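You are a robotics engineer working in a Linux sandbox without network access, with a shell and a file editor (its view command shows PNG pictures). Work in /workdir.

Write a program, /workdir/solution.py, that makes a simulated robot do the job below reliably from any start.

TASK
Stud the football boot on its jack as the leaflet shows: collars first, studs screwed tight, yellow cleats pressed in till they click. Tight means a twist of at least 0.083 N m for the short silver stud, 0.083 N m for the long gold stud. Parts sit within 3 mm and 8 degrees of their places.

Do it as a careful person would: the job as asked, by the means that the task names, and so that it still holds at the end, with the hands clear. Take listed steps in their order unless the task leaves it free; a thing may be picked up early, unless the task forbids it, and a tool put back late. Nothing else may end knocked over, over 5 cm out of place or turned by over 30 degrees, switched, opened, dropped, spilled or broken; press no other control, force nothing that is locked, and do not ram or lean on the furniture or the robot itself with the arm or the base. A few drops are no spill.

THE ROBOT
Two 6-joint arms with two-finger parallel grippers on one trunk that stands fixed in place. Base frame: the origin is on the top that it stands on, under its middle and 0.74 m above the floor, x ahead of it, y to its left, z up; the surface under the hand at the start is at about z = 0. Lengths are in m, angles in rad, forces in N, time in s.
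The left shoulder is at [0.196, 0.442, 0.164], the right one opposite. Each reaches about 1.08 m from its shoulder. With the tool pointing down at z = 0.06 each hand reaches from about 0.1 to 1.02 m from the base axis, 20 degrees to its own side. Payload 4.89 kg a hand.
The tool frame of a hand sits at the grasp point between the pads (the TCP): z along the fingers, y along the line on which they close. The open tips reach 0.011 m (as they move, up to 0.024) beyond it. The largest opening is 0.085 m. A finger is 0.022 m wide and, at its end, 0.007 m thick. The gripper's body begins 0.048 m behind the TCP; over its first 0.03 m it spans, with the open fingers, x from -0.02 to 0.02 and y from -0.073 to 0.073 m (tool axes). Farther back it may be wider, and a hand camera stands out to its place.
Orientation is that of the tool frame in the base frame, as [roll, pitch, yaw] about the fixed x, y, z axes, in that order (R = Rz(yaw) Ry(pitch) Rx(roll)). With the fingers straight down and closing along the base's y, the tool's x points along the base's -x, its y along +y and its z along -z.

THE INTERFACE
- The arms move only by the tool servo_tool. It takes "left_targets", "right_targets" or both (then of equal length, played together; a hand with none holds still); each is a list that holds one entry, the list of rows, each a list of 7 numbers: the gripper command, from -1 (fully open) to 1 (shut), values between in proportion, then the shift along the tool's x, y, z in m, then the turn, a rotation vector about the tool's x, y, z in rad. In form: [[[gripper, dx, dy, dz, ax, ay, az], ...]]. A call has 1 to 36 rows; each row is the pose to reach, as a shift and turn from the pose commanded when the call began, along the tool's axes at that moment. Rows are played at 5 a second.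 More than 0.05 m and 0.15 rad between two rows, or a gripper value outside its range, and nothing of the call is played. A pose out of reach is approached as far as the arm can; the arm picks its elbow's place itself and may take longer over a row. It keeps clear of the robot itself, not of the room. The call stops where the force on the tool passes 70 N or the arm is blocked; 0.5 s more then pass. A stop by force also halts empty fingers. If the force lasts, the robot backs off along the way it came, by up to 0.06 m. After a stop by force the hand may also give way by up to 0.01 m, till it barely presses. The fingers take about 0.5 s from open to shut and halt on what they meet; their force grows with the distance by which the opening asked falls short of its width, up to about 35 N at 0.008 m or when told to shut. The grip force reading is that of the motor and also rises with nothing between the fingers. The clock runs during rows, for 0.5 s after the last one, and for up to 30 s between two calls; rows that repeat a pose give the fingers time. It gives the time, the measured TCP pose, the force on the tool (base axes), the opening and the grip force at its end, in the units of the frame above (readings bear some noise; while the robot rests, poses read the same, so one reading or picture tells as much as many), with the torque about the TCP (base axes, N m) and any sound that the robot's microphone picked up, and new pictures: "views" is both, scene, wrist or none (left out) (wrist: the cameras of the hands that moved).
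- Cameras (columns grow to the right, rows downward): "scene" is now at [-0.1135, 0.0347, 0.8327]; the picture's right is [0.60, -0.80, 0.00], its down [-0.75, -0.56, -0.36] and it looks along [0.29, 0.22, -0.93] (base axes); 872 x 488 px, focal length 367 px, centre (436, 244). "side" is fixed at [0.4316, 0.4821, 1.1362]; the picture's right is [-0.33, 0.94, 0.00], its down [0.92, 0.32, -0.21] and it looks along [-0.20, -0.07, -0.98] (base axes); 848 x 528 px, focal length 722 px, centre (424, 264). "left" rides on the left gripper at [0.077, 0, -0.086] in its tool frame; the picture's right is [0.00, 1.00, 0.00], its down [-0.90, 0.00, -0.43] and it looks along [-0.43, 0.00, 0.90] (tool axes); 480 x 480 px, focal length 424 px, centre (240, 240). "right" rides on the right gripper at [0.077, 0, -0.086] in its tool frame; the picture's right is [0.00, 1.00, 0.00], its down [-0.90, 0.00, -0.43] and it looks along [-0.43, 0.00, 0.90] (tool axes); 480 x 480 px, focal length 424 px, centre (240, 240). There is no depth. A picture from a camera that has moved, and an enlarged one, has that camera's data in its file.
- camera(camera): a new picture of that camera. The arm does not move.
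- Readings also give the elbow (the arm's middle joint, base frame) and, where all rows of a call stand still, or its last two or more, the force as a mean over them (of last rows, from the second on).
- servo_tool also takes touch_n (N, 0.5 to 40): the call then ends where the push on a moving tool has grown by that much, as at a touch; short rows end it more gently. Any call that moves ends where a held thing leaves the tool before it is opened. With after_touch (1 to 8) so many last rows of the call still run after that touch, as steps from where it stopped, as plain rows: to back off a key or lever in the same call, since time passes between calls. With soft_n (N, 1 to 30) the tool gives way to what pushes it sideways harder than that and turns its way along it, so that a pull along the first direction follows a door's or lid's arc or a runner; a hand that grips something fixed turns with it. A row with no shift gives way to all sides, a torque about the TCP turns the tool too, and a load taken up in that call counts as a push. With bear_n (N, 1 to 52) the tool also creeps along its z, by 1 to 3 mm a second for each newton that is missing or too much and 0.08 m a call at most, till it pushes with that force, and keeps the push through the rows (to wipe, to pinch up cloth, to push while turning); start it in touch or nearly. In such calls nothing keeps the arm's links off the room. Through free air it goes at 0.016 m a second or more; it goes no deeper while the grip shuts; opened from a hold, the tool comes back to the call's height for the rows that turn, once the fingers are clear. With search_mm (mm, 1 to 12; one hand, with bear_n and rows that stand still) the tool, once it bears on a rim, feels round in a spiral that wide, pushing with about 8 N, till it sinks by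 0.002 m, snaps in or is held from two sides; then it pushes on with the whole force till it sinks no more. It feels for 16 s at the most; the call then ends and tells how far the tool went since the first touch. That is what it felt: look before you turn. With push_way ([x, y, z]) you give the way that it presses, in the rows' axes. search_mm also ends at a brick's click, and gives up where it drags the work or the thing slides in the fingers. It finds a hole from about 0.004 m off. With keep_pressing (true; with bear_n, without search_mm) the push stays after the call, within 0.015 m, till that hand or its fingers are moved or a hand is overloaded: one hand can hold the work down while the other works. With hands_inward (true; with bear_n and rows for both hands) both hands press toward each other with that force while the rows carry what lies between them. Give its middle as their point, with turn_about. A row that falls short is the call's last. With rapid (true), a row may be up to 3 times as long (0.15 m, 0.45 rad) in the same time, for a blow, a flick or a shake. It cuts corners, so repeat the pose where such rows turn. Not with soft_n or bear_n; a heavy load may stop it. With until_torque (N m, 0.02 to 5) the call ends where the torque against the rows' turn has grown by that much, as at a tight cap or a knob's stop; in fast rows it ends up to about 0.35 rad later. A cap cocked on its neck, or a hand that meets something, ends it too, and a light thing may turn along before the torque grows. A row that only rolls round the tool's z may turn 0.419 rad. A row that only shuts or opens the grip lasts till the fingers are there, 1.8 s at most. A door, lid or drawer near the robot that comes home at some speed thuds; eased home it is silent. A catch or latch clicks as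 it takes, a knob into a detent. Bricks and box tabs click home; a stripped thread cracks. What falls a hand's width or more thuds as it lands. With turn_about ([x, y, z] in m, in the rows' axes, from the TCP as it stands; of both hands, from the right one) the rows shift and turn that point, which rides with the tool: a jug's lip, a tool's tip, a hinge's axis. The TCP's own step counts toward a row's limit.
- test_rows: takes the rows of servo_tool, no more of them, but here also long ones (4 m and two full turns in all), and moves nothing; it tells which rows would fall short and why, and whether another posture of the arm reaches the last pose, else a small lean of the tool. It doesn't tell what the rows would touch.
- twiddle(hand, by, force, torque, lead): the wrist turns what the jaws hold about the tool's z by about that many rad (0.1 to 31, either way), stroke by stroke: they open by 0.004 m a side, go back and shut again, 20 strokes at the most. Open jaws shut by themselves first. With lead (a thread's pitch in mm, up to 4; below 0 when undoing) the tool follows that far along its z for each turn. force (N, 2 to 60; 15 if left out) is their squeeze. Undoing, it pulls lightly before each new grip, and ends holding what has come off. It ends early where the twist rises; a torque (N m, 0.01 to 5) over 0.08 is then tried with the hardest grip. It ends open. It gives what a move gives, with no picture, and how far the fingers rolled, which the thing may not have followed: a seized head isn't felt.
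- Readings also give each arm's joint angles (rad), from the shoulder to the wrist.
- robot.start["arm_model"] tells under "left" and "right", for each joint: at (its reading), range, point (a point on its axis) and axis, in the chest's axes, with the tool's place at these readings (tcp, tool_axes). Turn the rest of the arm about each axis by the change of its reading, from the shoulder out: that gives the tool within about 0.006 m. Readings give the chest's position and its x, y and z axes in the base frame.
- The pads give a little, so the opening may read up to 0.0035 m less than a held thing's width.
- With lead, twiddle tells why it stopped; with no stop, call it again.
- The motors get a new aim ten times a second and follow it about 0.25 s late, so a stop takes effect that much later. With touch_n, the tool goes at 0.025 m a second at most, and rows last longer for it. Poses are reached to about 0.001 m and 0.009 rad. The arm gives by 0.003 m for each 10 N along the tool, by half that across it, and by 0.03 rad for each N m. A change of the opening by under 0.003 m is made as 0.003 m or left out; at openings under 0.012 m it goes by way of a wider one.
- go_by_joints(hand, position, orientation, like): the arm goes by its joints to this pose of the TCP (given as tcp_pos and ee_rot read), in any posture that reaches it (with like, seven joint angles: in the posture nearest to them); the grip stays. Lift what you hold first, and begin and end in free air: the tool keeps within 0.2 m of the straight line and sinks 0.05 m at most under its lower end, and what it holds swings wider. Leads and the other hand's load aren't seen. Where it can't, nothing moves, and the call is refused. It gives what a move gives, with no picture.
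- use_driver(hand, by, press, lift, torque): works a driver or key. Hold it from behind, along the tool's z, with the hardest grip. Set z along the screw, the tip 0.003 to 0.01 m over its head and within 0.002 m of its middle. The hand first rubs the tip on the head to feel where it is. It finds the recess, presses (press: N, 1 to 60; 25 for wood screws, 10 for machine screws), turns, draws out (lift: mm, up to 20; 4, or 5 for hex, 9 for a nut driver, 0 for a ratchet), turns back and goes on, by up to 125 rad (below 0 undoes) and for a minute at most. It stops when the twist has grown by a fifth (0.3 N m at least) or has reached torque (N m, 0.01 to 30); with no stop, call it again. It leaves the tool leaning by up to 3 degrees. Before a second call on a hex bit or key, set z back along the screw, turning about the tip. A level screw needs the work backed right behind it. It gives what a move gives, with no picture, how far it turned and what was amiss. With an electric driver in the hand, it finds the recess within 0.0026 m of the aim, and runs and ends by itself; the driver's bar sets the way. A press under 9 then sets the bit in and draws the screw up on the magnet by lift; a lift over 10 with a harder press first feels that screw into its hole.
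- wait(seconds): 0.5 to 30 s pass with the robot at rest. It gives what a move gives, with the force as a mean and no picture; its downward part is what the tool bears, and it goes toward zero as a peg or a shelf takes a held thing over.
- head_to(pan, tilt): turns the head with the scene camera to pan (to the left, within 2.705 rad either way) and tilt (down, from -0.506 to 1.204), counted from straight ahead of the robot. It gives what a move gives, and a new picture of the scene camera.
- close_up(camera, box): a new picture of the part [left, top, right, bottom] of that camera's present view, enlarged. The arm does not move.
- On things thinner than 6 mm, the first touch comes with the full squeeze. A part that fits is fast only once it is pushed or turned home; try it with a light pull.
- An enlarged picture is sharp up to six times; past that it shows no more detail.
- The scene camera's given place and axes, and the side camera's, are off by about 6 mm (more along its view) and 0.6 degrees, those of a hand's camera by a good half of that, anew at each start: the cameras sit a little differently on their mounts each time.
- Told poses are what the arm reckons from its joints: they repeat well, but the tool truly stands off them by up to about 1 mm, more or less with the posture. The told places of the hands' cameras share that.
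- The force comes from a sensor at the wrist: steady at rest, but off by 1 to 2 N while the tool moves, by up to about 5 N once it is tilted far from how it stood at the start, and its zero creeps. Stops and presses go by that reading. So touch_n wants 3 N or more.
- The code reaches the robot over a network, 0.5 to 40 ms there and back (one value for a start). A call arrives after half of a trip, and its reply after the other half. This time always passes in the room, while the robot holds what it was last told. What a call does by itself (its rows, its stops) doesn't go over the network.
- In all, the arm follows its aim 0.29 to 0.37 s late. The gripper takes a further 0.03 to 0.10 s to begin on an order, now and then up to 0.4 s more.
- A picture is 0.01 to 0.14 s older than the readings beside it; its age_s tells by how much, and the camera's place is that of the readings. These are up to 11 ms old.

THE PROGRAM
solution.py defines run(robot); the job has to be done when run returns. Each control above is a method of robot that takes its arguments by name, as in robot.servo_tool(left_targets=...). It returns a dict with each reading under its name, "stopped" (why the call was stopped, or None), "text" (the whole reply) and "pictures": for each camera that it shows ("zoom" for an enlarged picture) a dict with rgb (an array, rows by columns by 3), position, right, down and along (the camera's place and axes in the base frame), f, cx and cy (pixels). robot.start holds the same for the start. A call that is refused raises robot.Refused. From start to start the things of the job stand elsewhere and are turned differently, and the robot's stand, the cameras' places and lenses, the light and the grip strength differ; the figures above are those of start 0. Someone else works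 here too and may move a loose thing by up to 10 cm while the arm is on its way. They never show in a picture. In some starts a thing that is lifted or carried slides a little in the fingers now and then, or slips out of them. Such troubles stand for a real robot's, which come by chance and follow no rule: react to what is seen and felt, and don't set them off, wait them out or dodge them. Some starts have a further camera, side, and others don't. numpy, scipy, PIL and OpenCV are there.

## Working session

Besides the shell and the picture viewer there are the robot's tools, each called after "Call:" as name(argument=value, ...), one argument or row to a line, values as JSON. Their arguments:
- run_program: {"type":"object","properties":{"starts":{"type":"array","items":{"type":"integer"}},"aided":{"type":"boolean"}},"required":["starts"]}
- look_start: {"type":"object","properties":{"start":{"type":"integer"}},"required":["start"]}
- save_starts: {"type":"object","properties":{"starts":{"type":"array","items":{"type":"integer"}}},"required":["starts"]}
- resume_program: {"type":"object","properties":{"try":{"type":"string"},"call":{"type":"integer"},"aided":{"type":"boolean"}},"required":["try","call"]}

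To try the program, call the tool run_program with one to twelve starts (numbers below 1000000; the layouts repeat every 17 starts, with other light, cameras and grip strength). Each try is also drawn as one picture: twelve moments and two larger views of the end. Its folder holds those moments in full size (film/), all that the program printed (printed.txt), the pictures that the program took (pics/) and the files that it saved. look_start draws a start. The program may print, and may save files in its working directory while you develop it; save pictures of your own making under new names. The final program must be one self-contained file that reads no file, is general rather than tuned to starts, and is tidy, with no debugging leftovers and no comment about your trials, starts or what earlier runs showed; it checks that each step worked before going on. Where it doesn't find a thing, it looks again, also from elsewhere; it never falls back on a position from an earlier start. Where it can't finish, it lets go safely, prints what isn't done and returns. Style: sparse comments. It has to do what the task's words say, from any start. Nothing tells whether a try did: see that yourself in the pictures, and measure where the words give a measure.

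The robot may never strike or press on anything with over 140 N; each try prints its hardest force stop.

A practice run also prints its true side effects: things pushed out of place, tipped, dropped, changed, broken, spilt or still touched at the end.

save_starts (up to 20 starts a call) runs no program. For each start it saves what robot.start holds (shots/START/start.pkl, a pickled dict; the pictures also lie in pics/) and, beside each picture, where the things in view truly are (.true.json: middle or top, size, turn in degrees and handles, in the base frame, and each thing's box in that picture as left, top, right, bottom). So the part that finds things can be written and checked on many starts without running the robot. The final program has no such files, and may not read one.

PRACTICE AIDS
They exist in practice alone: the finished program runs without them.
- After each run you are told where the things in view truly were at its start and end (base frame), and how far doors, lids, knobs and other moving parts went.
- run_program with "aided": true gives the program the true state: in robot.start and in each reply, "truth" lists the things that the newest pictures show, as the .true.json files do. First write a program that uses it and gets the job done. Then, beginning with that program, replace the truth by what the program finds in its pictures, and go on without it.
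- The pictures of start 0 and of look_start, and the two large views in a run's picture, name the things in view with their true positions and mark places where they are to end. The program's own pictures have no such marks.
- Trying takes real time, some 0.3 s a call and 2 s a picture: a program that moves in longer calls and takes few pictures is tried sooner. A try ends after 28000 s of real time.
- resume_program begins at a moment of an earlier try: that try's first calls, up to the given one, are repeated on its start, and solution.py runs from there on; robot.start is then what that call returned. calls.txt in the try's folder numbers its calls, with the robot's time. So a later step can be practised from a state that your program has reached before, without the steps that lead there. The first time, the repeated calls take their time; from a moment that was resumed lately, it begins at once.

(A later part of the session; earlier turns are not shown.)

```bash
cd /workdir && cat lib/d_space.py lib/e_fixtures.py lib/f_hand.py
```

```text
# --------------------------------------------------------------- obstacles

WAYS = unit(np.array([d for d in itertools.product(range(-2, 3), repeat=3) if np.gcd.reduce(d) == 1], float))
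FAR = 0.03


class Block:
    """A convex obstacle: the hull of some corners, grown by a margin."""

    def __init__(self, corners, T=np.eye(4), margin=0.0):
        hull = ConvexHull(corners)
        corners = apply(T, hull.points[hull.vertices])
        normals = np.unique(np.vstack([WAYS, hull.equations[:, :3]]).round(4), axis=0) @ T[:3, :3].T
        self.normals, self.offsets = np.float32(normals.T), np.float32((corners @ normals.T).max(0) + margin)
        self.low, self.high = corners.min(0) - margin, corners.max(0) + margin

    def distance(self, points):
        return (np.float32(points) @ self.normals - self.offsets).max(-1)

    def hides(self, points, eye):
        hidden, rays, middle = np.zeros(len(points), bool), points - eye, (self.low + self.high) / 2 - eye
        share = (rays @ middle / (rays * rays).sum(1)).clip(0, 1)
        near = norm(share[:, None] * rays - middle, axis=1) < norm(self.high - self.low) / 2
        start, end = np.float32(points[near]) @ self.normals - self.offsets, np.float32(eye) @ self.normals - self.offsets
        t, entering = start / (start - end + np.float32(1e-12)), end < start
        hidden[near] = np.where(entering, t, 0).max(1).clip(0) < np.where(entering, 1, t).min(1).clip(None, 1)
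        return hidden


class Heap(Block):
    """An obstacle from some points down to the bench."""

    def __init__(self, points, margin):
        super().__init__(np.vstack([points, points * [1, 1, 0]]), margin=margin)
        self.points = points


def box(x, y, z):
    return np.array(list(itertools.product(x, y, z)), float) * MM


def drum(radius, low, high, n=12):
    return np.vstack([ring(radius, low, n), ring(radius, high, n)]) * MM


def rod(a, b, radius):
    return Block(np.vstack([end + radius * WAYS[::3] for end in (a, b)]), margin=0.1 * radius)


def room(blocks, balls):
    """For each set of balls (n, m, 4): its least clearance, and how crowded it is."""
    least, crowding = np.full(len(balls), FAR), np.zeros(len(balls))
    points, radii = balls[..., :3], balls[..., 3]
    low, high = points - radii[..., None] - FAR, points + radii[..., None] + FAR
    lowest, highest = low.min((0, 1)), high.max((0, 1))
    for block in blocks:
        if (lowest > block.high).any() or (highest < block.low).any():
            continue
        near = ((low < block.high) & (high > block.low)).all(-1)
        clear = np.full(near.shape, FAR)
        clear[near] = block.distance(points[near]) - radii[near]
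        least = np.minimum(least, clear.min(1))
        for group in (clear[:, :PAD_BALLS], clear[:, PAD_BALLS:]):
            crowding += np.exp(-group.min(1).clip(0) / (4 * MM))
    return least, crowding


def tip_of(width):
    """How far the fingertips reach beyond the TCP at this opening."""
    return np.sqrt(0.057 ** 2 - (width / 2 - 0.0054) ** 2) - 0.0326


def finger_blocks(T, width):
    w, tip = width / 2 / MM, tip_of(width) / MM
    pad = box((-11, 11), (w + 0.3, w + 7), (tip - 38, tip - 0.5))
    rest = np.vstack([box((-7.5, 7.5), (w + 7, w + 13.5), [tip - 6]), box((-12, 12), (w, w + 32), [tip - 42]),
                      box((-18, 18), (w - 12, w + 45), [tip - 75])])
    return [Block(corners * (1, side, 1), T) for corners in (pad, rest) for side in (1, -1)]


def arm_blocks(name, T, margin=0.0):
    chain = forward(name, np.nan_to_num(joints(name, [T])))[1][0]
    links = ((0, 0.07), (1, 0.075), (2, 0.055), (3, 0.055), (4, 0.055))
    shoulder = rod(chain[0], SHOULDER * MIRROR[name][:3], 0.08 + margin)
    return [shoulder, *[rod(chain[i], chain[i + 1], r + margin) for i, r in links]]


def idle_blocks(name, T):
    return arm_blocks(name, T, 0.025) + [Block(box((-60, 110), (-80, 80), (-240, 25)), T, 0.025)]


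PAD_BALLS = 40


def gripper_balls(width):
    """The gripper as balls (x, y, z, radius) in the tool frame, the pads first."""
    w, tip = width / 2 / MM, tip_of(width) / MM
    pad = [(x, w + y, tip, 0) for x in (-11, 0, 11) for y in (0, 7)] + [(x, w + 3.5, tip - 8, 0) for x in (-11, 11)]
    pad += [(x, w + 3.5, tip - z, 3.8) for x in (-7.2, 0, 7.2) for z in (3.8, 12, 22, 32)]
    side = [(x, w + 13.5, tip - 6, 0.5) for x in (-7.5, 7.5)]
    side += [(0, w + 6 + 18 * t, tip - 14 - 35 * t, 8.5) for t in np.linspace(0, 1, 5)]
    side += [(0, (w + 24) * (1 - t) + (56 + 0.2 * w) * t, -26 - 42 * t, 11) for t in np.linspace(0.2, 1, 5)]
    side += [(x, (w + 6) * (1 - t) + 12 * t, tip - 64 - 20 * t, 12) for x in (-8, 8) for t in (0, 1)]
    side += [(0, 27, -78, 22), (-46, 8, -90, 12), (-46, 8, -112, 12), (-55, 17, -80, 2), (18, 17, -106, 16),
             (-18, 17, -106, 16)]
    middle = [(0, 0, -76, 24), (81, 0, -98, 26), (50, 0, -112, 20), (0, 0, -120, 40), (0, 0, -150, 42)]
    flip = np.array([1, -1, 1, 1])
    return np.vstack([pad, pad * flip, side, side * flip, middle]) * MM


# Link, place along it and radius: four balls for the wrist, nine for the arm and two for the shoulder.
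LINK_BALLS = [(5, 0.6, 48), (5, 0, 62), (4, 0.5, 50), (4, 0, 62), (3, 0.5, 50), (3, 0, 62), (2, 0.75, 50), (2, 0.5, 50),
              (2, 0.25, 55), (1, 1, 70), (1, 0, 75), (0, 0.75, 65), (0, 0.5, 70), (0, 0.25, 72), (0, 0, 97)]


def arm_balls(name, q, tool):
    """The tool's balls and the arm's, in the base frame, for joint angles (n, 6)."""
    T, chain = forward(name, np.nan_to_num(q))
    link, share, radius = np.array(LINK_BALLS).T
    link = link.astype(int)
    centres = np.concatenate([tool[:, :3] @ T[:, :3, :3].transpose(0, 2, 1) + T[:, None, :3, 3],
                              chain[:, link] + share[:, None] * (chain[:, link + 1] - chain[:, link])], 1)
    radii = np.broadcast_to(np.r_[tool[:, 3], radius * MM], centres.shape[:2])
    return np.dstack([centres, radii])


TABLE = Block(box((-900, 1500), (-1500, 1500), (-500, 0)))
TRUNK = [Block(drum(52, 0, 80)), Block(box((-140, 78), (-25, 25), (80, 108))),
         rod(np.array([0, 0, 0.1]), np.array([-0.08, 0, 0.85]), 0.03),
         *[Block(drum(80, 0, 235), pose(SHOULDER * MIRROR[name][:3] * [1, 1, 0])) for name in MIRROR]]


def arm_room(name, poses, tool, blocks):
    """Least clearance (negative where out of reach) and crowding of an arm at these tool poses."""
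    q = joints(name, poses)
    balls = arm_balls(name, q, tool)
    least, crowding = room(blocks, balls[:, :-2])
    bulk, links = balls[:, np.flatnonzero(tool[:, 3] > 8 * MM), None], balls[:, None, -11:]
    own = (norm(bulk[..., :3] - links[..., :3], axis=-1) - bulk[..., 3] - links[..., 3]).min((1, 2)) + 5 * MM
    free = joint_room(q)
    return (np.where(free > 0, np.minimum(least, own), -1.0),
            crowding + np.exp(-free.clip(0) / 0.05) + np.exp(-own.clip(0) / 0.01))


def line(A, B, step=0.04, angle=0.13):
    d, a = gap(A, B)
    n = max(1, int(np.ceil(max(d / step, a / angle))))
    return [between(A, B, (i + 1) / n) for i in range(n)]


def swing(name, A, B):
    """Poses from A to B with the joints moving evenly."""
    q = joints(name, [A, B])
    if np.isnan(q).any():
        return line(A, B)
    fine = forward(name, np.linspace(*q, 21))[0]
    d, a = np.max([gap(*pair) for pair in zip(fine, fine[1:])], 0)
    return [*forward(name, np.linspace(*q, int(20 * max(d / 0.044, a / 0.135)) + 2))[0][1:-1], B]


def back(T, distance):
    return T @ pose((0, 0, -distance))


def route(name, start, goal, tool, blocks):
    """A free way out from the start, across, and in to the goal. None if there is none."""
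    def slack(poses, ends):
        """0 or more where the room is ample, -1 where it is the least that will do."""
        ample = np.min([c + 0.15 * gap(np.array(poses), end)[0] for end, c in ends], 0).clip(None, 0.02)
        return ((arm_room(name, poses, tool, blocks)[0] - ample) / (0.8 * ample.clip(0) + 2 * MM)).min()

    def exits(T, end):
        found = [(0.0, [T])]
        for distance, height in itertools.product((0, 0.03, 0.06, 0.11), (0, 0.1, 0.2, 0.3, 0.42)):
            B = back(T, distance)
            if height > B[2, 3] + 0.03 or distance > height:
                up = shifted(B, max(height - B[2, 3], 0) * Z)
                poses = [T, *line(T, B, 0.02), *line(B, up)]
                found.append((slack(poses, [end]), poses))
        return [way for way in found if way[0] > -1]

    ends = list(zip((start, goal), arm_room(name, [start, goal], tool, blocks)[0].clip(-0.1)))
    pairs = [(len(a) + len(b) + gap(a[-1], b[-1])[0] / 0.04, min(s, t), a, b)
             for s, a in exits(start, ends[0]) for t, b in exits(goal, ends[1])]
    best = (-1, None)
    for _, free, a, b in sorted(pairs, key=lambda pair: pair[0]):
        for across in (swing(name, a[-1], b[-1]), line(a[-1], b[-1])) if free > best[0] else ():
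            halves = [between(P, Q, 0.5) for P, Q in zip([a[-1], *across], across)]
            least = min(free, slack(across + halves, ends))
            if least > best[0] and not (abs(np.diff(joints(name, [a[-1], *across]), axis=0)) > 0.4).any():
                best = (least, [*a[1:], *across, *b[-2::-1]])
            if best[0] > -0.2:
                return best[1]
    return best[1]


# ---------------------------------------------------------------- fixtures
# Sizes in mm, in each fixture's own frame, which lies on the bench.

HOLDER_TOP, TRAY_TOP, PEG_TOP, SOLE, INSERT_TOP = 16, 8, 16, 118, 122.1
HOLES = [(x, y, HOLDER_TOP) for x in (-60, 0) for y in (-50, 0, 50)]
HOLDER_SLOTS = [(60, y, HOLDER_TOP) for y in (-25, 25)]
PEGS = [(x, y, PEG_TOP) for x in (-30, 30) for y in (-50, 0, 50)]
FRONT = [(-20.2, -86, SOLE), (22.8, -86, SOLE), (-26.2, -36.2, SOLE), (26.2, -36.2, SOLE)]
HEEL = [(-17.1, 74.2, SOLE), (17.1, 74.2, SOLE)]
SOLE_SLOTS = [(3.2, -116.3, SOLE), (0.9, -61.2, SOLE)]
# Sections of the boot from toe to heel: y, the sole's two edges, the lowest point.
LAST = np.array([(-136, 0, 9, 100), (-130, -9, 18, 88), (-120, -18, 25, 80), (-100, -29.5, 34.5, 70),
                 (-80, -37.5, 39.5, 64), (-60, -42, 42, 56), (-40, -42.5, 40.5, 49), (-20, -38, 34.5, 43),
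                 (0, -33, 25.5, 37), (20, -30.5, 25, 37), (60, -30, 27.5, 38), (80, -27, 26, 38),
                 (100, -20.5, 20.5, 40), (110, -13, 13, 42), (115.5, -3, 3, 44)])
BENCH = ((-0.05, 0.75), (-0.65, 0.75))
LEAFLET_HEIGHT, LEAFLET_DEPTH = 0.265, 0.193

HOLDER_RIM = Outline([oblong(180, 160, HOLDER_TOP)], 3, signed=False)
HOLDER_MARKS = Outline([ring(2.8, 0, 10) + p for p in HOLES] + [oblong(13, 5, 0) + p for p in HOLDER_SLOTS], 2)
TRAY_RIM = Outline([oblong(120, 160, TRAY_TOP)], 3, signed=False)
TRAY_MARKS = Outline([ring(3.5, 1, 10)[::-1] + (x, y, TRAY_TOP) for x in (-53, 53) for y in (-73, 73)], 2)
BOOT_RIM = Outline([[(b, y, SOLE) for y, _, b, _ in LAST] + [(a, y, SOLE) for y, a, _, _ in LAST[::-1]]], 3, signed=False)
BOOT_MARKS = Outline([ring(2.4, INSERT_TOP - SOLE, 10) + p for p in FRONT + HEEL] + [oblong(13, 5, 0) + p for p in SOLE_SLOTS], 2)
FIXTURES = ((HOLDER_RIM, HOLDER_MARKS), (TRAY_RIM, TRAY_MARKS), (BOOT_RIM, BOOT_MARKS))


def holder_blocks(T):
    return [Block(box((-90, 90), (-80, 80), (0, HOLDER_TOP)), T)]


def tray_blocks(T):
    pegs = [Block(drum(r, 0, z), T @ pose((x * MM, y * MM, 0))) for x, y, _ in PEGS for r, z in ((7, PEG_TOP), (3.5, 21))]
    return [Block(box((-60, 60), (-80, 80), (0, TRAY_TOP)), T), *pegs]


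def boot_blocks(T):
    def section(y, a, b, low):
        waist, inset = 0.4 * SOLE + 0.6 * low, 0.2 * (b - a)
        return [(a, y, SOLE), (b, y, SOLE), (a - 1, y, waist), (b + 1, y, waist), (a + inset, y, low), (b - inset, y, low)]

    upper = [Block(np.vstack([section(*s) for s in LAST[i:j]]) * MM, T) for i, j in ((0, 4), (3, 8), (7, 10), (9, 15))]
    bolts = [Block(drum(9, 0, 19), T @ pose((x * MM, y * MM, 0))) for x in (-35, 35) for y in (-30, 97)]
    return [*upper, *bolts, Block(box((-51, 51), (-45, 108), (0, 11)), T),
            Block(drum(25, 0, 45), T @ pose((0, 55 * MM, 0)))]


# ------------------------------------------------------------------- hands

OPEN, RISE = 0.085, 0.012
MOUNT = pose((0.077, 0, -0.086), turn(-0.4445 * Y) @ turn(90 * DEG * Z))
PARK = {'left': pose((0.36, 0.7, 0.52), down(0.5)), 'right': pose((0.36, -0.7, 0.52), down(-0.5))}
PARKED = {name: idle_blocks(name, T) for name, T in PARK.items()}


def pad_strips(inner, root, length):
    """The edges of the grey strips on the finger pads, as the hand's camera sees them."""
    outer = inner + 5.08
    strip = np.array([(11, outer, root + 0.8 * length), (11, outer, root), (11, inner, root), (11, inner, root + length)])
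    return [strip, strip[::-1] * [1, -1, 1]]


def find_mount(pictures):
    """The camera's pose on the hand, from pictures of the two open fingers and of the shut ones."""
    left, right, closed = (View(v.rgb, MOUNT, v.f, v.centre) for v in pictures)
    backs = [[(7.5, y + 1.4, 17), (7.5, y - 1.4, 17)] for y in (-9.1, 9.1)]
    wide, shut, ends = (Outline(lines, 0.25, closed=False) for lines in (
        pad_strips(44.3, -26.3, 34), pad_strips(0.77, -13.3, 14) + 2 * backs, backs))
    sights, middle = [(wide, left), (wide, right)], shut.points.mean(0)
    small, fits = closed.around(middle, 0.026, 0.2 * MM), []
    found = search(shut, [pose(unit(middle - small.eye) * k * MM) for k in range(-16, 17, 2)], small, 65)[:3]
    for (_, T, shift), roll in itertools.product(found, (-0.015, 0, 0.015)):
        T = shifted(T, small.T[:3, :2] @ shift * small.depth(apply(T, middle)) / small.f) @ pose(R=turn(roll * Z))
        T = refine([(shut, closed)], T, [3 * MM] * 3 + [0] * 3, reaches=(6, 4))
        T = refine([*sights, (shut, closed)], T, [3 * MM] * 3 + [0.01] * 3, reaches=(20, 12, 8, 5))
        T = refine(sights, T, [MM, MM, 0] + [0.005] * 3, reaches=(4, 3, 2))
        T = refine([(ends, closed)], T, [0, 0, 3 * MM, 0, 0, 0], reaches=(12, 6, 3))
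        fits.append((min(match(shape, T, view) for shape, view in (*sights, (ends, closed))), inverse(T) @ MOUNT))
    return max(fits, key=lambda fit: fit[0])


class Hand:
    def __init__(self, robot, name):
        self.robot, self.name, self.reading = robot, name, robot.start
        self.aim, self.opening, self.mount = self.at(), OPEN, MOUNT
        self.part = self.hold = self.source = None

    def read(self, key):
        return np.array(self.reading[f'{self.name}_{key}'], float)

    def width(self):
        return float(self.read('gripper_width').clip(0, OPEN))

    def at(self):
        return pose(self.read('tcp_pos'), Rotation.from_euler('xyz', self.read('ee_rot')).as_matrix())

    def play(self, poses, openings=None, **options):
        """Plays poses as rows; tells whether the touch or torque asked for ended them."""
        steps = list(zip(poses, openings or [self.opening] * len(poses)))
        while steps:
            count = next((i for i, (T, _) in enumerate(steps[:36]) if gap(self.aim, T)[1] > 2.9), 36)
            rows = [[1 - 2 * opening / OPEN, *D[:3, 3], *turn_of(D[:3, :3])]
                    for T, opening in steps[:count] for D in [inverse(self.aim) @ T]]
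            try:
                self.reading = self.robot.servo_tool(**{f'{self.name}_targets': [np.array(rows).tolist()]}, **options)
            except self.robot.Refused as refusal:
                raise Trouble(str(refusal)) from refusal
            (self.aim, self.opening), steps = steps[:count][-1], steps[count:]
            stopped = self.reading['stopped'] or ('out of reach' in self.reading['text'] and 'the arm fell short')
            if stopped:
                self.aim = self.at()
                if 'asked' not in stopped:
                    raise Trouble(stopped)
            if self.part and self.empty():
                raise Trouble('a part slipped out')
            if stopped:
                return True
        return False

    def miss(self):
        """How far the tool is from its aim, where 1 is as far as it may be at rest in free air."""
        return max(np.divide(gap(self.aim, self.at()), (1.6 * MM, 0.015)))

    def move(self, poses):
        self.play([*poses, poses[-1]])
        if self.miss() > 1:
            self.play([self.aim] * 2)
        if (miss := self.miss()) > 1.2:
            self.aim = self.at()
            note('resync', miss)
        if miss > 3:
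            raise Trouble('the arm was held up')

    def go(self, T, step=0.04):
        self.move(line(self.aim, T, step))

    def feel(self, T):
        """Goes slowly to a pose; tells whether something stopped it."""
        start, way = self.aim, (T - self.aim)[:3, 3]
        touched = self.play([*line(start, T, 4 * MM), T], touch_n=7)
        if touched:
            self.aim = between(start, T, (self.aim - start)[:3, 3] @ way / (way @ way))
        return touched

    def bear(self, T):
        """Aims at a pose that may lie beyond a stop, and gives the upward force on the hand."""
        self.play([*line(self.aim, T, 4 * MM), T, T])
        return self.read('mean force')[2]

    def push(self, force, level):
        """Goes down in small steps till the upward force is this much or the aim is at this level."""
        while self.aim[2, 3] > level and self.read('mean force')[2] < force and not self.clicked():
            self.bear(shifted(self.aim, -1.7 * MM * Z))

    def clicked(self):
        return any(sound in str(self.reading.get('heard')) for sound in ('snap', 'click'))

    def tug(self, idle=np.inf):
        """Whether what the fingers hold resists a light pull; idle is the force read in free air."""
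        rest = shifted(self.aim, (self.at() - self.aim)[2, 3] * Z)
        pulled = self.bear(shifted(rest, 3.5 * MM * Z))
        return min(self.bear(rest), idle) - pulled > 3

    def twist(self):
        """The torque about the vertical at rest, as a mean of some readings."""
        readings = []
        for _ in range(3):
            self.play([self.aim])
            readings.append(self.read('ft_torque')[2])
        return np.mean(readings)

    def grip(self, opening):
        self.play([self.aim] * 3, [opening] * 3)

    def roll(self, angle, **options):
        """Rolls the tool about its own axis; tells whether a torque stopped it."""
        angles = np.linspace(0, angle, int(abs(angle) / 0.4) + 2)
        stopped = self.play(rolled(self.aim, [*angles[1:], angle]), **options)
        if stopped:
            self.play([self.aim] * 4)
            self.aim = self.at()
        return stopped

    def lift(self):
        self.go(shifted(self.aim, RISE * Z), 6 * MM)

    def clasp(self, width):
        self.play([self.aim] * 5, [width + 3 * MM] * 2 + [0] * 3)

    def empty(self):
        return self.width() < 3 * MM

    def look(self, box=None):
        """A picture of the hand's camera, or an enlarged part of it."""
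        if box is None:
            reply = self.robot.camera(camera=self.name)
        else:
            reply = self.robot.close_up(camera=self.name, box=[float(b) for b in box])
        picture, T = next(iter(reply['pictures'].values())), self.at()
        return View(np.ascontiguousarray(picture['rgb']), T @ self.mount, picture['f'],
                    (picture['cx'] - 0.5, picture['cy'] - 0.5), finger_blocks(T, self.width()))

    def zoom(self, points, border):
        """An enlarged picture that shows these points with a border round them."""
        view, points = View(None, self.at() @ self.mount, 423.83, (240, 240)), np.atleast_2d(points)
        uv = view.project(points)
        half = np.clip(np.ptp(uv, axis=0).max() / 2 + border * view.f / view.depth(points).min(), 40, 240)
        middle = np.clip((uv.min(0) + uv.max(0)) / 2, half, 480 - half)
        return self.look(np.rint([*(middle - half), *(middle + half)]))

    def calibrate(self):
        self.grip(0)
        closed = self.look((160, 265, 320, 425))
        self.grip(OPEN)
        quality, mount = find_mount([self.look((0, 275, 170, 445)), self.look((310, 275, 480, 445)), closed])
        if quality > 0.6:
            self.mount = mount

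    def balls(self):
        """The gripper and what it holds, as balls in the tool frame."""
        balls = gripper_balls(self.width())
        if self.part is None:
            return balls
        corners = apply(self.hold, self.part.kind.shape.corners[::5])
        return np.vstack([balls, np.c_[corners, np.full(len(corners), 2 * MM)]])
```

```bash
cd /workdir && cat lib/g_survey.py lib/h_bench.py lib/i_plans.py
```

```text
# ------------------------------------------------------------------ survey

def ground(x_range, y_range, step, z=0.0):
    x, y = np.meshgrid(np.arange(*x_range, step), np.arange(*y_range, step), indexing='ij')
    return np.float32(np.dstack([x, y, np.full(x.shape, z)]))


def visible(view, grid, screens=(), stride=5):
    """Which points of a grid the view shows, judged coarsely and with a margin round the robot."""
    coarse = grid[::stride, ::stride]
    seen = ndimage.binary_erosion(view.sees(coarse.reshape(-1, 3), 3).reshape(coarse.shape[:2]), border_value=1)
    seen[seen] = view.sees(coarse[seen], 3, screens)
    return seen[np.ix_(*[np.minimum((np.arange(n) + stride // 2) // stride, m - 1) for n, m in zip(grid.shape, seen.shape)])]


def mosaic(views, grid, measure, screens=()):
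    """A measure of the pictures laid on a grid, as a mean over the views that show each point."""
    total, count = 0, 0
    for view in views:
        seen = visible(view, grid, screens)[..., None]
        total, count = total + measure(sample(view.rgb, view.project(grid))) * seen, count + seen
    return total / np.float32(np.maximum(count, 1))


def edge_ways(rgb):
    """Edges as complex numbers: twice their angle, and a strength of 0 to 1."""
    du, dv = gradients(rgb)
    doubled = ((dv + 1j * du) ** 2).sum(-1, keepdims=True)
    return doubled / (abs(doubled) + 0.02 * np.sqrt(abs(doubled)) + 1e-9)


def find_fixture(views, rim, details):
    """The pose of a fixture from the rim of its top face, and how well that shows."""
    step = 2 * MM
    grid = ground(*BENCH, step, rim.points[0, 2])
    field = fft.fft2(ndimage.gaussian_filter(mosaic(views, grid, edge_ways)[..., 0], 1.3))
    found = []
    for yaw in np.arange(0, 360, 3) * DEG:
        R, template = turn(yaw * Z), np.zeros(field.shape, np.complex64)
        np.add.at(template, tuple(np.rint(rim.points @ R.T / step).astype(int).T[:2]),
                  -(rim.tangents @ R.T @ [1, 1j, 0]) ** 2)
        score = fft.ifft2(field * fft.fft2(template).conj()).real
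        found.append((score.max(), pose(grid.reshape(-1, 3)[score.argmax()] * [1, 1, 0], R)))
    starts, fits = [], []
    for _, T in sorted(found, key=lambda f: -f[0]):
        if len(starts) < 5 and all(d > 0.02 or a > 0.3 for d, a in (gap(T, P) for P in starts)):
            starts.append(T)
            near = [v for v in views if v.sees(apply(T, rim.points[::10])).mean() > 0.6]
            sights = [(shape, view) for view in near for shape in (rim, details)]
            T = refine(sights[::2], T, [5 * MM, 5 * MM, 0, 0, 0, 0.05], reaches=(4, 3))
            T = refine(sights, T, [3 * MM, 3 * MM, 0, 0, 0, 0.02], reaches=(3, 2))
            T = refine(sights[1::2], T, [MM, MM, 0, 0, 0, 0.005], reaches=(2, 2))
            fits.append((np.mean([match(shape, T, view) for shape, view in sights] or 0), T))
    return max(fits, key=lambda fit: fit[0])


def relief(view, others):
    """Points on the edges in a picture, placed in space by two neighbouring views."""
    def detail(v):
        grey = tones(v.rgb, 0.8)[..., 0]
        return grey - cv2.GaussianBlur(grey, (0, 0), 2.4)

    def patch(image):
        return cv2.GaussianBlur(image, (0, 0), 2.0)[v, u]

    mine, theirs = detail(view), [detail(other) for other in others]
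    v, u = np.nonzero((abs(mine) > 0.025) & (np.indices(mine.shape).sum(0) % 2 == 0))
    corners, top, energy = np.float32([[0, 0], [479, 0], [0, 479], [479, 479]]), view.eye[2], patch(mine * mine)
    levels = top - 1 / np.linspace(1 / (top + 0.03), 1 / (top - 0.3), 80)
    cost = np.zeros((len(levels), len(u)), np.float32)
    for (k, z), (other, image) in itertools.product(enumerate(levels), zip(others, theirs)):
        H = cv2.getPerspectiveTransform(corners, np.float32(other.project(view.on_level(corners, z))))
        warped = cv2.warpPerspective(image, H, mine.shape, flags=cv2.INTER_LINEAR | cv2.WARP_INVERSE_MAP)
        cost[k] += patch((mine - warped) ** 2) / (energy + patch(warped * warped) + 1e-5) / len(others)
    k = cost[1:-1].argmin(0) + 1
    low, best, high = (cost[k + d, np.arange(len(k))] for d in (-1, 0, 1))
    rival = np.where(abs(np.arange(len(levels))[:, None] - k) > 3, cost, 9).min(0)
    k = k + np.clip(0.5 * (low - high) / np.maximum(low + high - 2 * best, 1e-6), -0.5, 0.5)
    points = view.on_level(np.c_[u, v], np.interp(k, np.arange(len(levels)), levels)[:, None])
    points = points[(best < 0.15) & (rival > 2 * best + 0.08)]
    return points[view.sees(points)]


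def clumps(points, cell, least):
    """Groups of points that hang together."""
    if len(points) < least:
        return []
    index = np.int32((points - points.min(0)) / cell)
    count = np.zeros(index.max(0) + 1, int)
    np.add.at(count, tuple(index.T), 1)
    labels = ndimage.label(count >= 3, np.ones((3, 3, 3)))[0][tuple(index.T)]
    return [points[labels == k] for k in np.flatnonzero(np.bincount(labels) >= least) if k]


def leaflet_block(points):
    """The tent whose front face runs through most of these points."""
    trios = points[np.random.default_rng(0).integers(len(points), size=(150, 3))]
    normals = unit(np.cross(trios[:, 1] - trios[:, 0], trios[:, 2] - trios[:, 0]) + 1e-12)
    face = points[max((abs((points - a) @ n) < 3 * MM for a, n in zip(trios[:, 0], normals)), key=np.sum)]
    middle = face.mean(0)
    normal = np.linalg.eigh(np.cov(face.T))[1][:, 0]
    normal *= np.sign(normal[2])
    if not 0.15 < normal[2] < 0.6:
        return None
    T = pose(middle * [1, 1, 0], turn(np.arctan2(normal[1], normal[0]) * Z))
    face = apply(inverse(T), points[abs((points - middle) @ normal) < 6 * MM])
    slope, top = normal[2] / norm(normal[:2]), max(LEAFLET_HEIGHT, np.quantile(face[:, 2], 0.99))
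    ridge = slope * (middle[2] - top)
    section = [(slope * middle[2], 0), (ridge, top), (min(slope * middle[2] - LEAFLET_DEPTH, ridge), 0)]
    return Block([(x, y, z) for x, z in section for y in np.quantile(face[:, 1], (0.002, 0.998))], T, 3 * MM)


def other_things(clouds, known):
    """Blocks for whatever else stands on the bench and for the wall, and low skirts that may take in a part."""
    def outside(points, blocks):
        return points[np.min([b.distance(points) for b in blocks], 0) > 0.012]

    clouds = [outside(cloud[cloud[:, 2] > 0.012], known) for cloud in clouds]
    tall = [c for c in clumps(np.vstack([cloud[cloud[:, 2] > 0.05] for cloud in clouds]), 0.025, 200)
            if np.ptp(c[:, :2], axis=0).max() > 0.1]
    tents = [tent for tent in map(leaflet_block, tall) if tent]
    wall = max([tent.high[0] for tent in tents] or [BENCH[0][1]]) / MM
    tents.append(Block(box((wall, wall + 300), (-1500, 1500), (0, 1500))))
    clouds = [outside(cloud, tents) for cloud in clouds]
    agreed = [cloud[cKDTree(np.vstack(clouds[:i] + clouds[i + 1:])).query(cloud)[0] < 4 * MM]
              for i, cloud in enumerate(clouds)]
    things = [c for c in clumps(np.vstack(agreed), 0.012, 25)
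              if np.quantile(c[:, 2], 0.7) > 0.019 and (np.ptp(c[:, :2], axis=0).max() > 0.035 or c[:, 2].max() > 0.045)]
    cores = [c[c[:, 2] > 0.025] for c in things]
    return tents + [Heap(c, 5 * MM) for c in cores if len(c) > 8], [Heap(c, 2 * MM) for c in things]


def fence(y, side):
    """A block for what may stand beyond the part of the bench that was surveyed."""
    return Block([(x, y + far, z) for x, z in ((0.13, 0), (0.25, 0.28), (1, 0.28), (1, 0)) for far in (0, side)])


def part_signs(rgb):
    """How much each place looks like a small bright-edged, a yellow or a red thing."""
    du, dv = gradients(rgb)
    a, b, c = (cv2.GaussianBlur((p * q).sum(-1), (0, 0), 4.5) for p, q in ((du, du), (du, dv), (dv, dv)))
    _, red, yellow = tones(rgb, 3.0).transpose(2, 0, 1)
    red, yellow = (image - cv2.blur(image, (61, 61)) for image in (red, yellow))
    return np.dstack([np.sqrt(abs((a + c) / 2 - np.hypot((a - c) / 2, b))), yellow - red.clip(0), red])


# ------------------------------------------------------------------- bench

HOLE = Outline([ring(2.8, 0)], 0.4)
SLOT = Outline([oblong(13, 5, 0)], 0.4)
BORE = Outline([ring(2.65, INSERT_TOP - SOLE)], 0.4)


class Seat:
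    """A place for a part, and the mark that shows where it is."""

    def __init__(self, fixture, point, kinds, mark, below=None):
        self.T, self.kinds, self.mark, self.below = fixture @ pose(np.array(point) * MM), kinds, mark, below
        self.yaws = np.arange(0, 360, 180 if CLEAT in kinds else 15) * DEG
        self.fast, self.turned = False, 0.0

    def poses(self):
        return rolled(self.T, self.yaws)


class Bench:
    """What is known of the things on the bench."""

    def __init__(self, holder, tray, boot):
        self.holder, self.tray, self.boot = holder, tray, boot
        self.parts, self.others, self.skirts, self.blanks = [], [], [], []
        plate, pegs, last = holder_blocks(holder), tray_blocks(tray), boot_blocks(boot)
        self.fixtures, self.upper = [*plate, *pegs, *last], last[:4]
        self.tops = [*plate, pegs[0], *pegs[1::2], last[-2], *self.upper]
        self.inserts = [Block(drum(4.6, 0, 4.1) + np.array(p) * MM, boot) for p in FRONT + HEEL]
        self.stands = ([Seat(holder, p, (SILVER, GOLD), HOLE) for p in HOLES]
                       + [Seat(holder, p, (CLEAT,), SLOT) for p in HOLDER_SLOTS])
        collars = [Seat(boot, p, (COLLAR,), BORE) for p in FRONT + HEEL]
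        studs = [Seat(boot, p + 7 * Z, (SILVER if p in FRONT else GOLD,), BORE, below)
                 for p, below in zip(FRONT + HEEL, collars)]
        self.seats = collars + studs + [Seat(boot, p, (CLEAT,), SLOT) for p in SOLE_SLOTS]

    def screens(self, *without):
        return [*TRUNK, *self.fixtures, *self.inserts, *self.others,
                *[part.block() for part in self.parts if part not in without]]

    def blocks(self, *without):
        return self.screens(*without) + self.skirts

    def add(self, part):
        self.parts.append(part)
        rest = [skirt.points[norm((skirt.points - part.middle())[:, :2], axis=1) > 0.02] for skirt in self.skirts]
        self.skirts = [Heap(points, 2 * MM) for points in rest if len(points) > 8]

    def below(self, points):
        """The points let down on the top under each."""
        levels = np.zeros(points.shape[:-1])
        for top in self.tops:
            z, near = top.high[2], ((points > top.low) & (points < top.high))[..., :2].all(-1)
            over = np.array(near & (points[..., 2] > z - 0.02))
            over[over] = top.distance(points[over] * [1, 1, 0] + (z - MM) * Z) < 0
            levels = np.where(over, np.maximum(levels, z), levels)
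        return points * [1, 1, 0] + levels[..., None] * Z

    def free_points(self, part):
        """Points on and round the holder where a part can be laid."""
        grid = np.r_[-0.2, -0.15, -0.065:0.07:0.043, 0.15, 0.2]
        points = self.below(apply(self.holder, np.array([(x, y, 0.02) for x in grid for y in grid])))
        balls = np.c_[points + 0.03 * Z, np.full(len(points), 0.026)][:, None].repeat(PAD_BALLS + 1, 1)
        free = (room(self.blocks(part), balls)[0] > 0) & (points[:, 0] > 0.12) & (points[:, 2] < 0.02)
        return [p for p in points[free] if all(norm(seat.T[:3, 3] - p) > 0.015 for seat in self.stands)]

    def on(self, seat):
        return next((part for part in self.parts if part.seat is seat), None)

    def vacant(self, seat, without=None):
        return all(part is without or part.seat is not None and part.seat is not seat
                   or norm(part.middle() - seat.T[:3, 3]) > 0.022 for part in self.parts)

    def missing(self):
        return [kind for kind in KINDS if sum(part.kind is kind for part in self.parts) < kind.count]

    def spots(self, views):
        """Places that may hold a part, as (likelihood, point, kinds)."""
        found = []
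        sole = np.r_[np.min([b.low for b in self.upper], 0), np.max([b.high for b in self.upper], 0)]
        for grid, screens in ((ground(*BENCH, 1.25 * MM, 0.02), self.others + self.upper),
                              (ground(sole[[0, 3]], sole[[1, 4]], 1.25 * MM, SOLE * MM), [])):
            grid = np.float32(self.below(grid) + 6 * MM * Z)
            signs = mosaic(views, grid, part_signs, screens)
            for part in self.parts:
                signs *= (norm((grid - part.middle())[..., :2], axis=-1, keepdims=True) / 0.014).clip(0, 1) ** 2
            for sign, kinds, usual in zip(signs.transpose(2, 0, 1), ((SILVER, GOLD), (GOLD, CLEAT), (COLLAR,)),
                                          (0.08, 0.15, 0.3)):
                peaks = (sign == ndimage.maximum_filter(sign, 11)) & (sign > 0.2 * usual)
                points, likelihood = grid[peaks].astype(float), sign[peaks] / usual
                for skirt in self.skirts:
                    likelihood[skirt.distance(points) < 0] *= 0.6
                if kinds[0] is not COLLAR:
                    likelihood *= np.where(points[:, 2] > 0.01, 0.55, 1)
                    likelihood /= np.maximum(norm(points - self.holder[:3, 3], axis=1) / 0.35, 1) ** 2
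                found += [(s, p, kinds) for s, p in zip(likelihood, points) if screens or p[2] > 0.1]
        return found

    def identify(self, view, spot):
        """The part, not yet known, that a picture shows at a spot, if any."""
        fits = []
        for kind in KINDS:
            seats = [seat for seat in self.stands + self.seats
                     if kind in seat.kinds and kind is not COLLAR and norm(seat.T[:3, 3] - spot) < 0.02]
            for seat in (None, *seats):
                poses = [kind.laid(R, self.below(spot)) for R in kind.rests]
                if seat:
                    poses = [shifted(T, 3 * MM * Z * bool(seat.below)) for T in seat.poses()[:4]]
                part = Part(kind, locate(kind.shape, poses, view, 0.002 if seat else 0.011, kind.spread)[1], seat)
                afloat = not seat and part.T[2, 2] > 0.99 and any(norm((s.T - part.T)[:2, 3]) < 5 * MM for s in seats)
                known = any(norm((p.middle() - part.middle()) * [1, 1, 0.3]) < 6 * MM
                            for p in self.parts if not (seat and p.seat is seat.below is not None))
                if not (afloat or known) and part.shows(view) and (seat or kind not in STUDS or part.like_stud(view)):
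                    fits.append((evidence(kind.shape, part.T, view.around(spot, 0.035, 0.3 * MM)) * (1.2 if seat else 1), part))
        if not fits:
            return None
        part = max(fits, key=lambda fit: fit[0])[1]
        rise = self.below(part.middle())[2] - self.below(spot)[2]
        if part.seat is None:
            part.T = pose(view.on_level(view.project(part.T[:3, 3]), part.T[2, 3] + rise), part.T[:3, :3])
        return part

    def floor(self, part):
        """The level that the fingertips have to stay above at a part."""
        lowest = part.T[2, 3] if part.seat else apply(part.T, part.kind.shape.corners)[:, 2].min()
        return max(lowest, self.below(part.middle())[2])


# ------------------------------------------------------------------ grasps

CLEAR, PLAY, STANDOFF = 1.3 * MM, 8 * MM, 45 * MM
TILTS = np.arange(-50, 66, 5) * DEG
Goal = namedtuple('Goal', 'T floor seat cost', defaults=[0])
Plan = namedtuple('Plan', 'cost hand grasp width')


def holds(part, floor, jaw, goal, tilts, offsets=(0,), core=None):
    """Tool poses in the part's frame, with the pads on its core and above the top both here and at its goal."""
    kind, span, found = part.kind, part.kind.shape.corners @ jaw, []
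    if core is None:
        core = kind.core if part.T[2, 2] > -0.5 else kind.core.max() - kind.core
    centre, half, sideways = core.mean() * Z, np.ptp(core) / 2, (np.ptp(span) + PLAY) / 2 + 7 * MM
    centre = centre + jaw * ((span.min() + span.max()) / 2 - centre @ jaw)
    depth, slide = (a.ravel() * MM for a in np.meshgrid(np.arange(0, 9, 0.25), np.arange(-10, 10.1, 0.5)))
    x, tipping = unit(np.cross(goal.T[2, :3], jaw) + 1e-9), part.T[2, :3] @ goal.T[2, :3] < 0.7
    drop = 1.5 * MM if not tipping else max(0.7 * kind.depth, 5 * MM) if goal.seat else 7 * MM
    for tilt in tilts:
        R = np.c_[x, jaw, np.cross(x, jaw)] @ turn(tilt * Y)
        if R[:, 2] @ part.T[2, :3] > -0.4 or tipping and goal.seat and tilt > 0.55:
            continue
        tips = centre + depth[:, None] * R[:, 2] + slide[:, None] * R[:, 0]
        here, there = (tips @ T[2, :3] + T[2, 3] - level - CLEAR - abs(T[2, :3] @ R[:, :2]) @ (11 * MM, sideways)
                       for T, level in ((part.T, floor), goal[:2]))
        cover = np.minimum(depth - half * abs(R[2, 2]), 11 * MM - abs(slide) - half * abs(R[2, 0]))
        cost = (2 * np.exp(-cover / (3 * MM)) + 0.2 * np.exp(-here.clip(0) / MM) + (there.clip(None, 0) / drop) ** 2
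                + 30 * abs(slide) + 2 * tilt ** 2 * (not tipping))
        cost[(here < 0) | (there < -drop) | (cover < MM)] = np.inf
        for offset in offsets:
            best = (cost + 1000 * (abs(offset) - np.sign(offset) * slide).clip(0)).argmin()
            if cost[best] < np.inf:
                found.append((cost[best], pose(tips[best] - tip_of(np.ptp(span)) * R[:, 2], R)))
    return found


def way_costs(name, tools, opening, blocks):
    """How awkward it is to come in to each tool pose and to leave it; infinite where there is no room."""
    balls = gripper_balls(opening)
    balls[PAD_BALLS:, 3] += 2.5 * MM
    costs = np.where(joint_room(joints(name, tools)) > 0, 3 * (tools[:, 1, 3] * MIRROR[name][1] - 0.15).clip(0), np.inf)
    for up, out, weight in ((0, 0, 1), (0, STANDOFF, 0.2), (RISE, STANDOFF, 0.2), (0, 0.02, 0.1), (RISE, 0, 0.1)):
        left = np.flatnonzero(costs < np.inf)
        if left.size:
            poses = tools[left]
            poses[:, :3, 3] += up * Z - out * poses[:, :3, 2]
            least, crowding = arm_room(name, poses, balls, blocks)
            costs[left] += np.where(least > 0.7 * MM, weight * crowding, np.inf)
    return costs


def view_costs(tools, point, blocks):
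    """A cost for each tool pose at whose approach the camera can't see the point."""
    eyes = np.array([(back(T, STANDOFF) @ MOUNT)[:3, 3] for T in tools])
    return 2.0 * np.any([block.hides(eyes, point) for block in blocks if block.high[2] > point[2] + 0.02], 0)


def release_pose(goal, grasp, opening):
    """The tool's pose for a goal, raised as far as the fingertips need, and by how much."""
    tool = goal.T @ grasp
    lowest = (apply(tool, gripper_balls(opening)[:PAD_BALLS, :3])[:, 2]).min()
    lift = max(goal.floor + CLEAR - lowest, 0)
    return shifted(tool, lift * Z), lift


def any_ways(part):
    """Ever rougher ways to take a part that is only to be moved: askew, and with the edge of the pads."""
    start, edges = np.arctan2(part.T[1, 2], part.T[0, 2]), np.array([-8.5, -5, 5, 8.5]) * MM
    square, askew = ([part.T[:3, :3].T @ turn((start + yaw * DEG) * Z) @ turn(lean * DEG * Y)[:, 0]
                      for yaw in range(0, 360, step) for lean in (0, -10, 10)] for step in (90, 15))
    pads = ({}, dict(offsets=edges), dict(offsets=[0, *edges], core=np.array([2, 3]) * MM))
    return [{}, *[dict(jaws=jaws, **pad) for jaws in (square, askew) for pad in pads]]


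def touches(point):
    """Poses of a shut hand, leaning every way, with its lowest edge on a point."""
    tips, poses = np.array([ball[:3] for ball in gripper_balls(0) if ball[3] == 0]), []
    for yaw, lean in itertools.product(range(0, 360, 20), [0 * Z, *np.vstack([ring(a * DEG, 0, 8) for a in (15, 30, 45, 62)])]):
        R = down(yaw * DEG) @ turn(lean)
        heights = tips @ R[2]
        poses.append(pose(point - R @ tips[heights < heights.min() + 0.5 * MM].mean(0), R))
    return np.array(poses)


def probes(tool):
    """The pose, and poses beside it, first those toward and away from the camera."""
    across = unit(tool[:3, 1] * [1, 1, 0])
    steps = ((0, 0), (1, 0), (-1, 0), (0, 1), (0, -1), (2, 0), (-2, 0), (1, 1), (-1, -1), (1, -1), (-1, 1), (3, 0), (-3, 0))
    return [shifted(tool, 1.3 * MM * (u * np.cross(Z, across) + v * across)) for u, v in steps]
```

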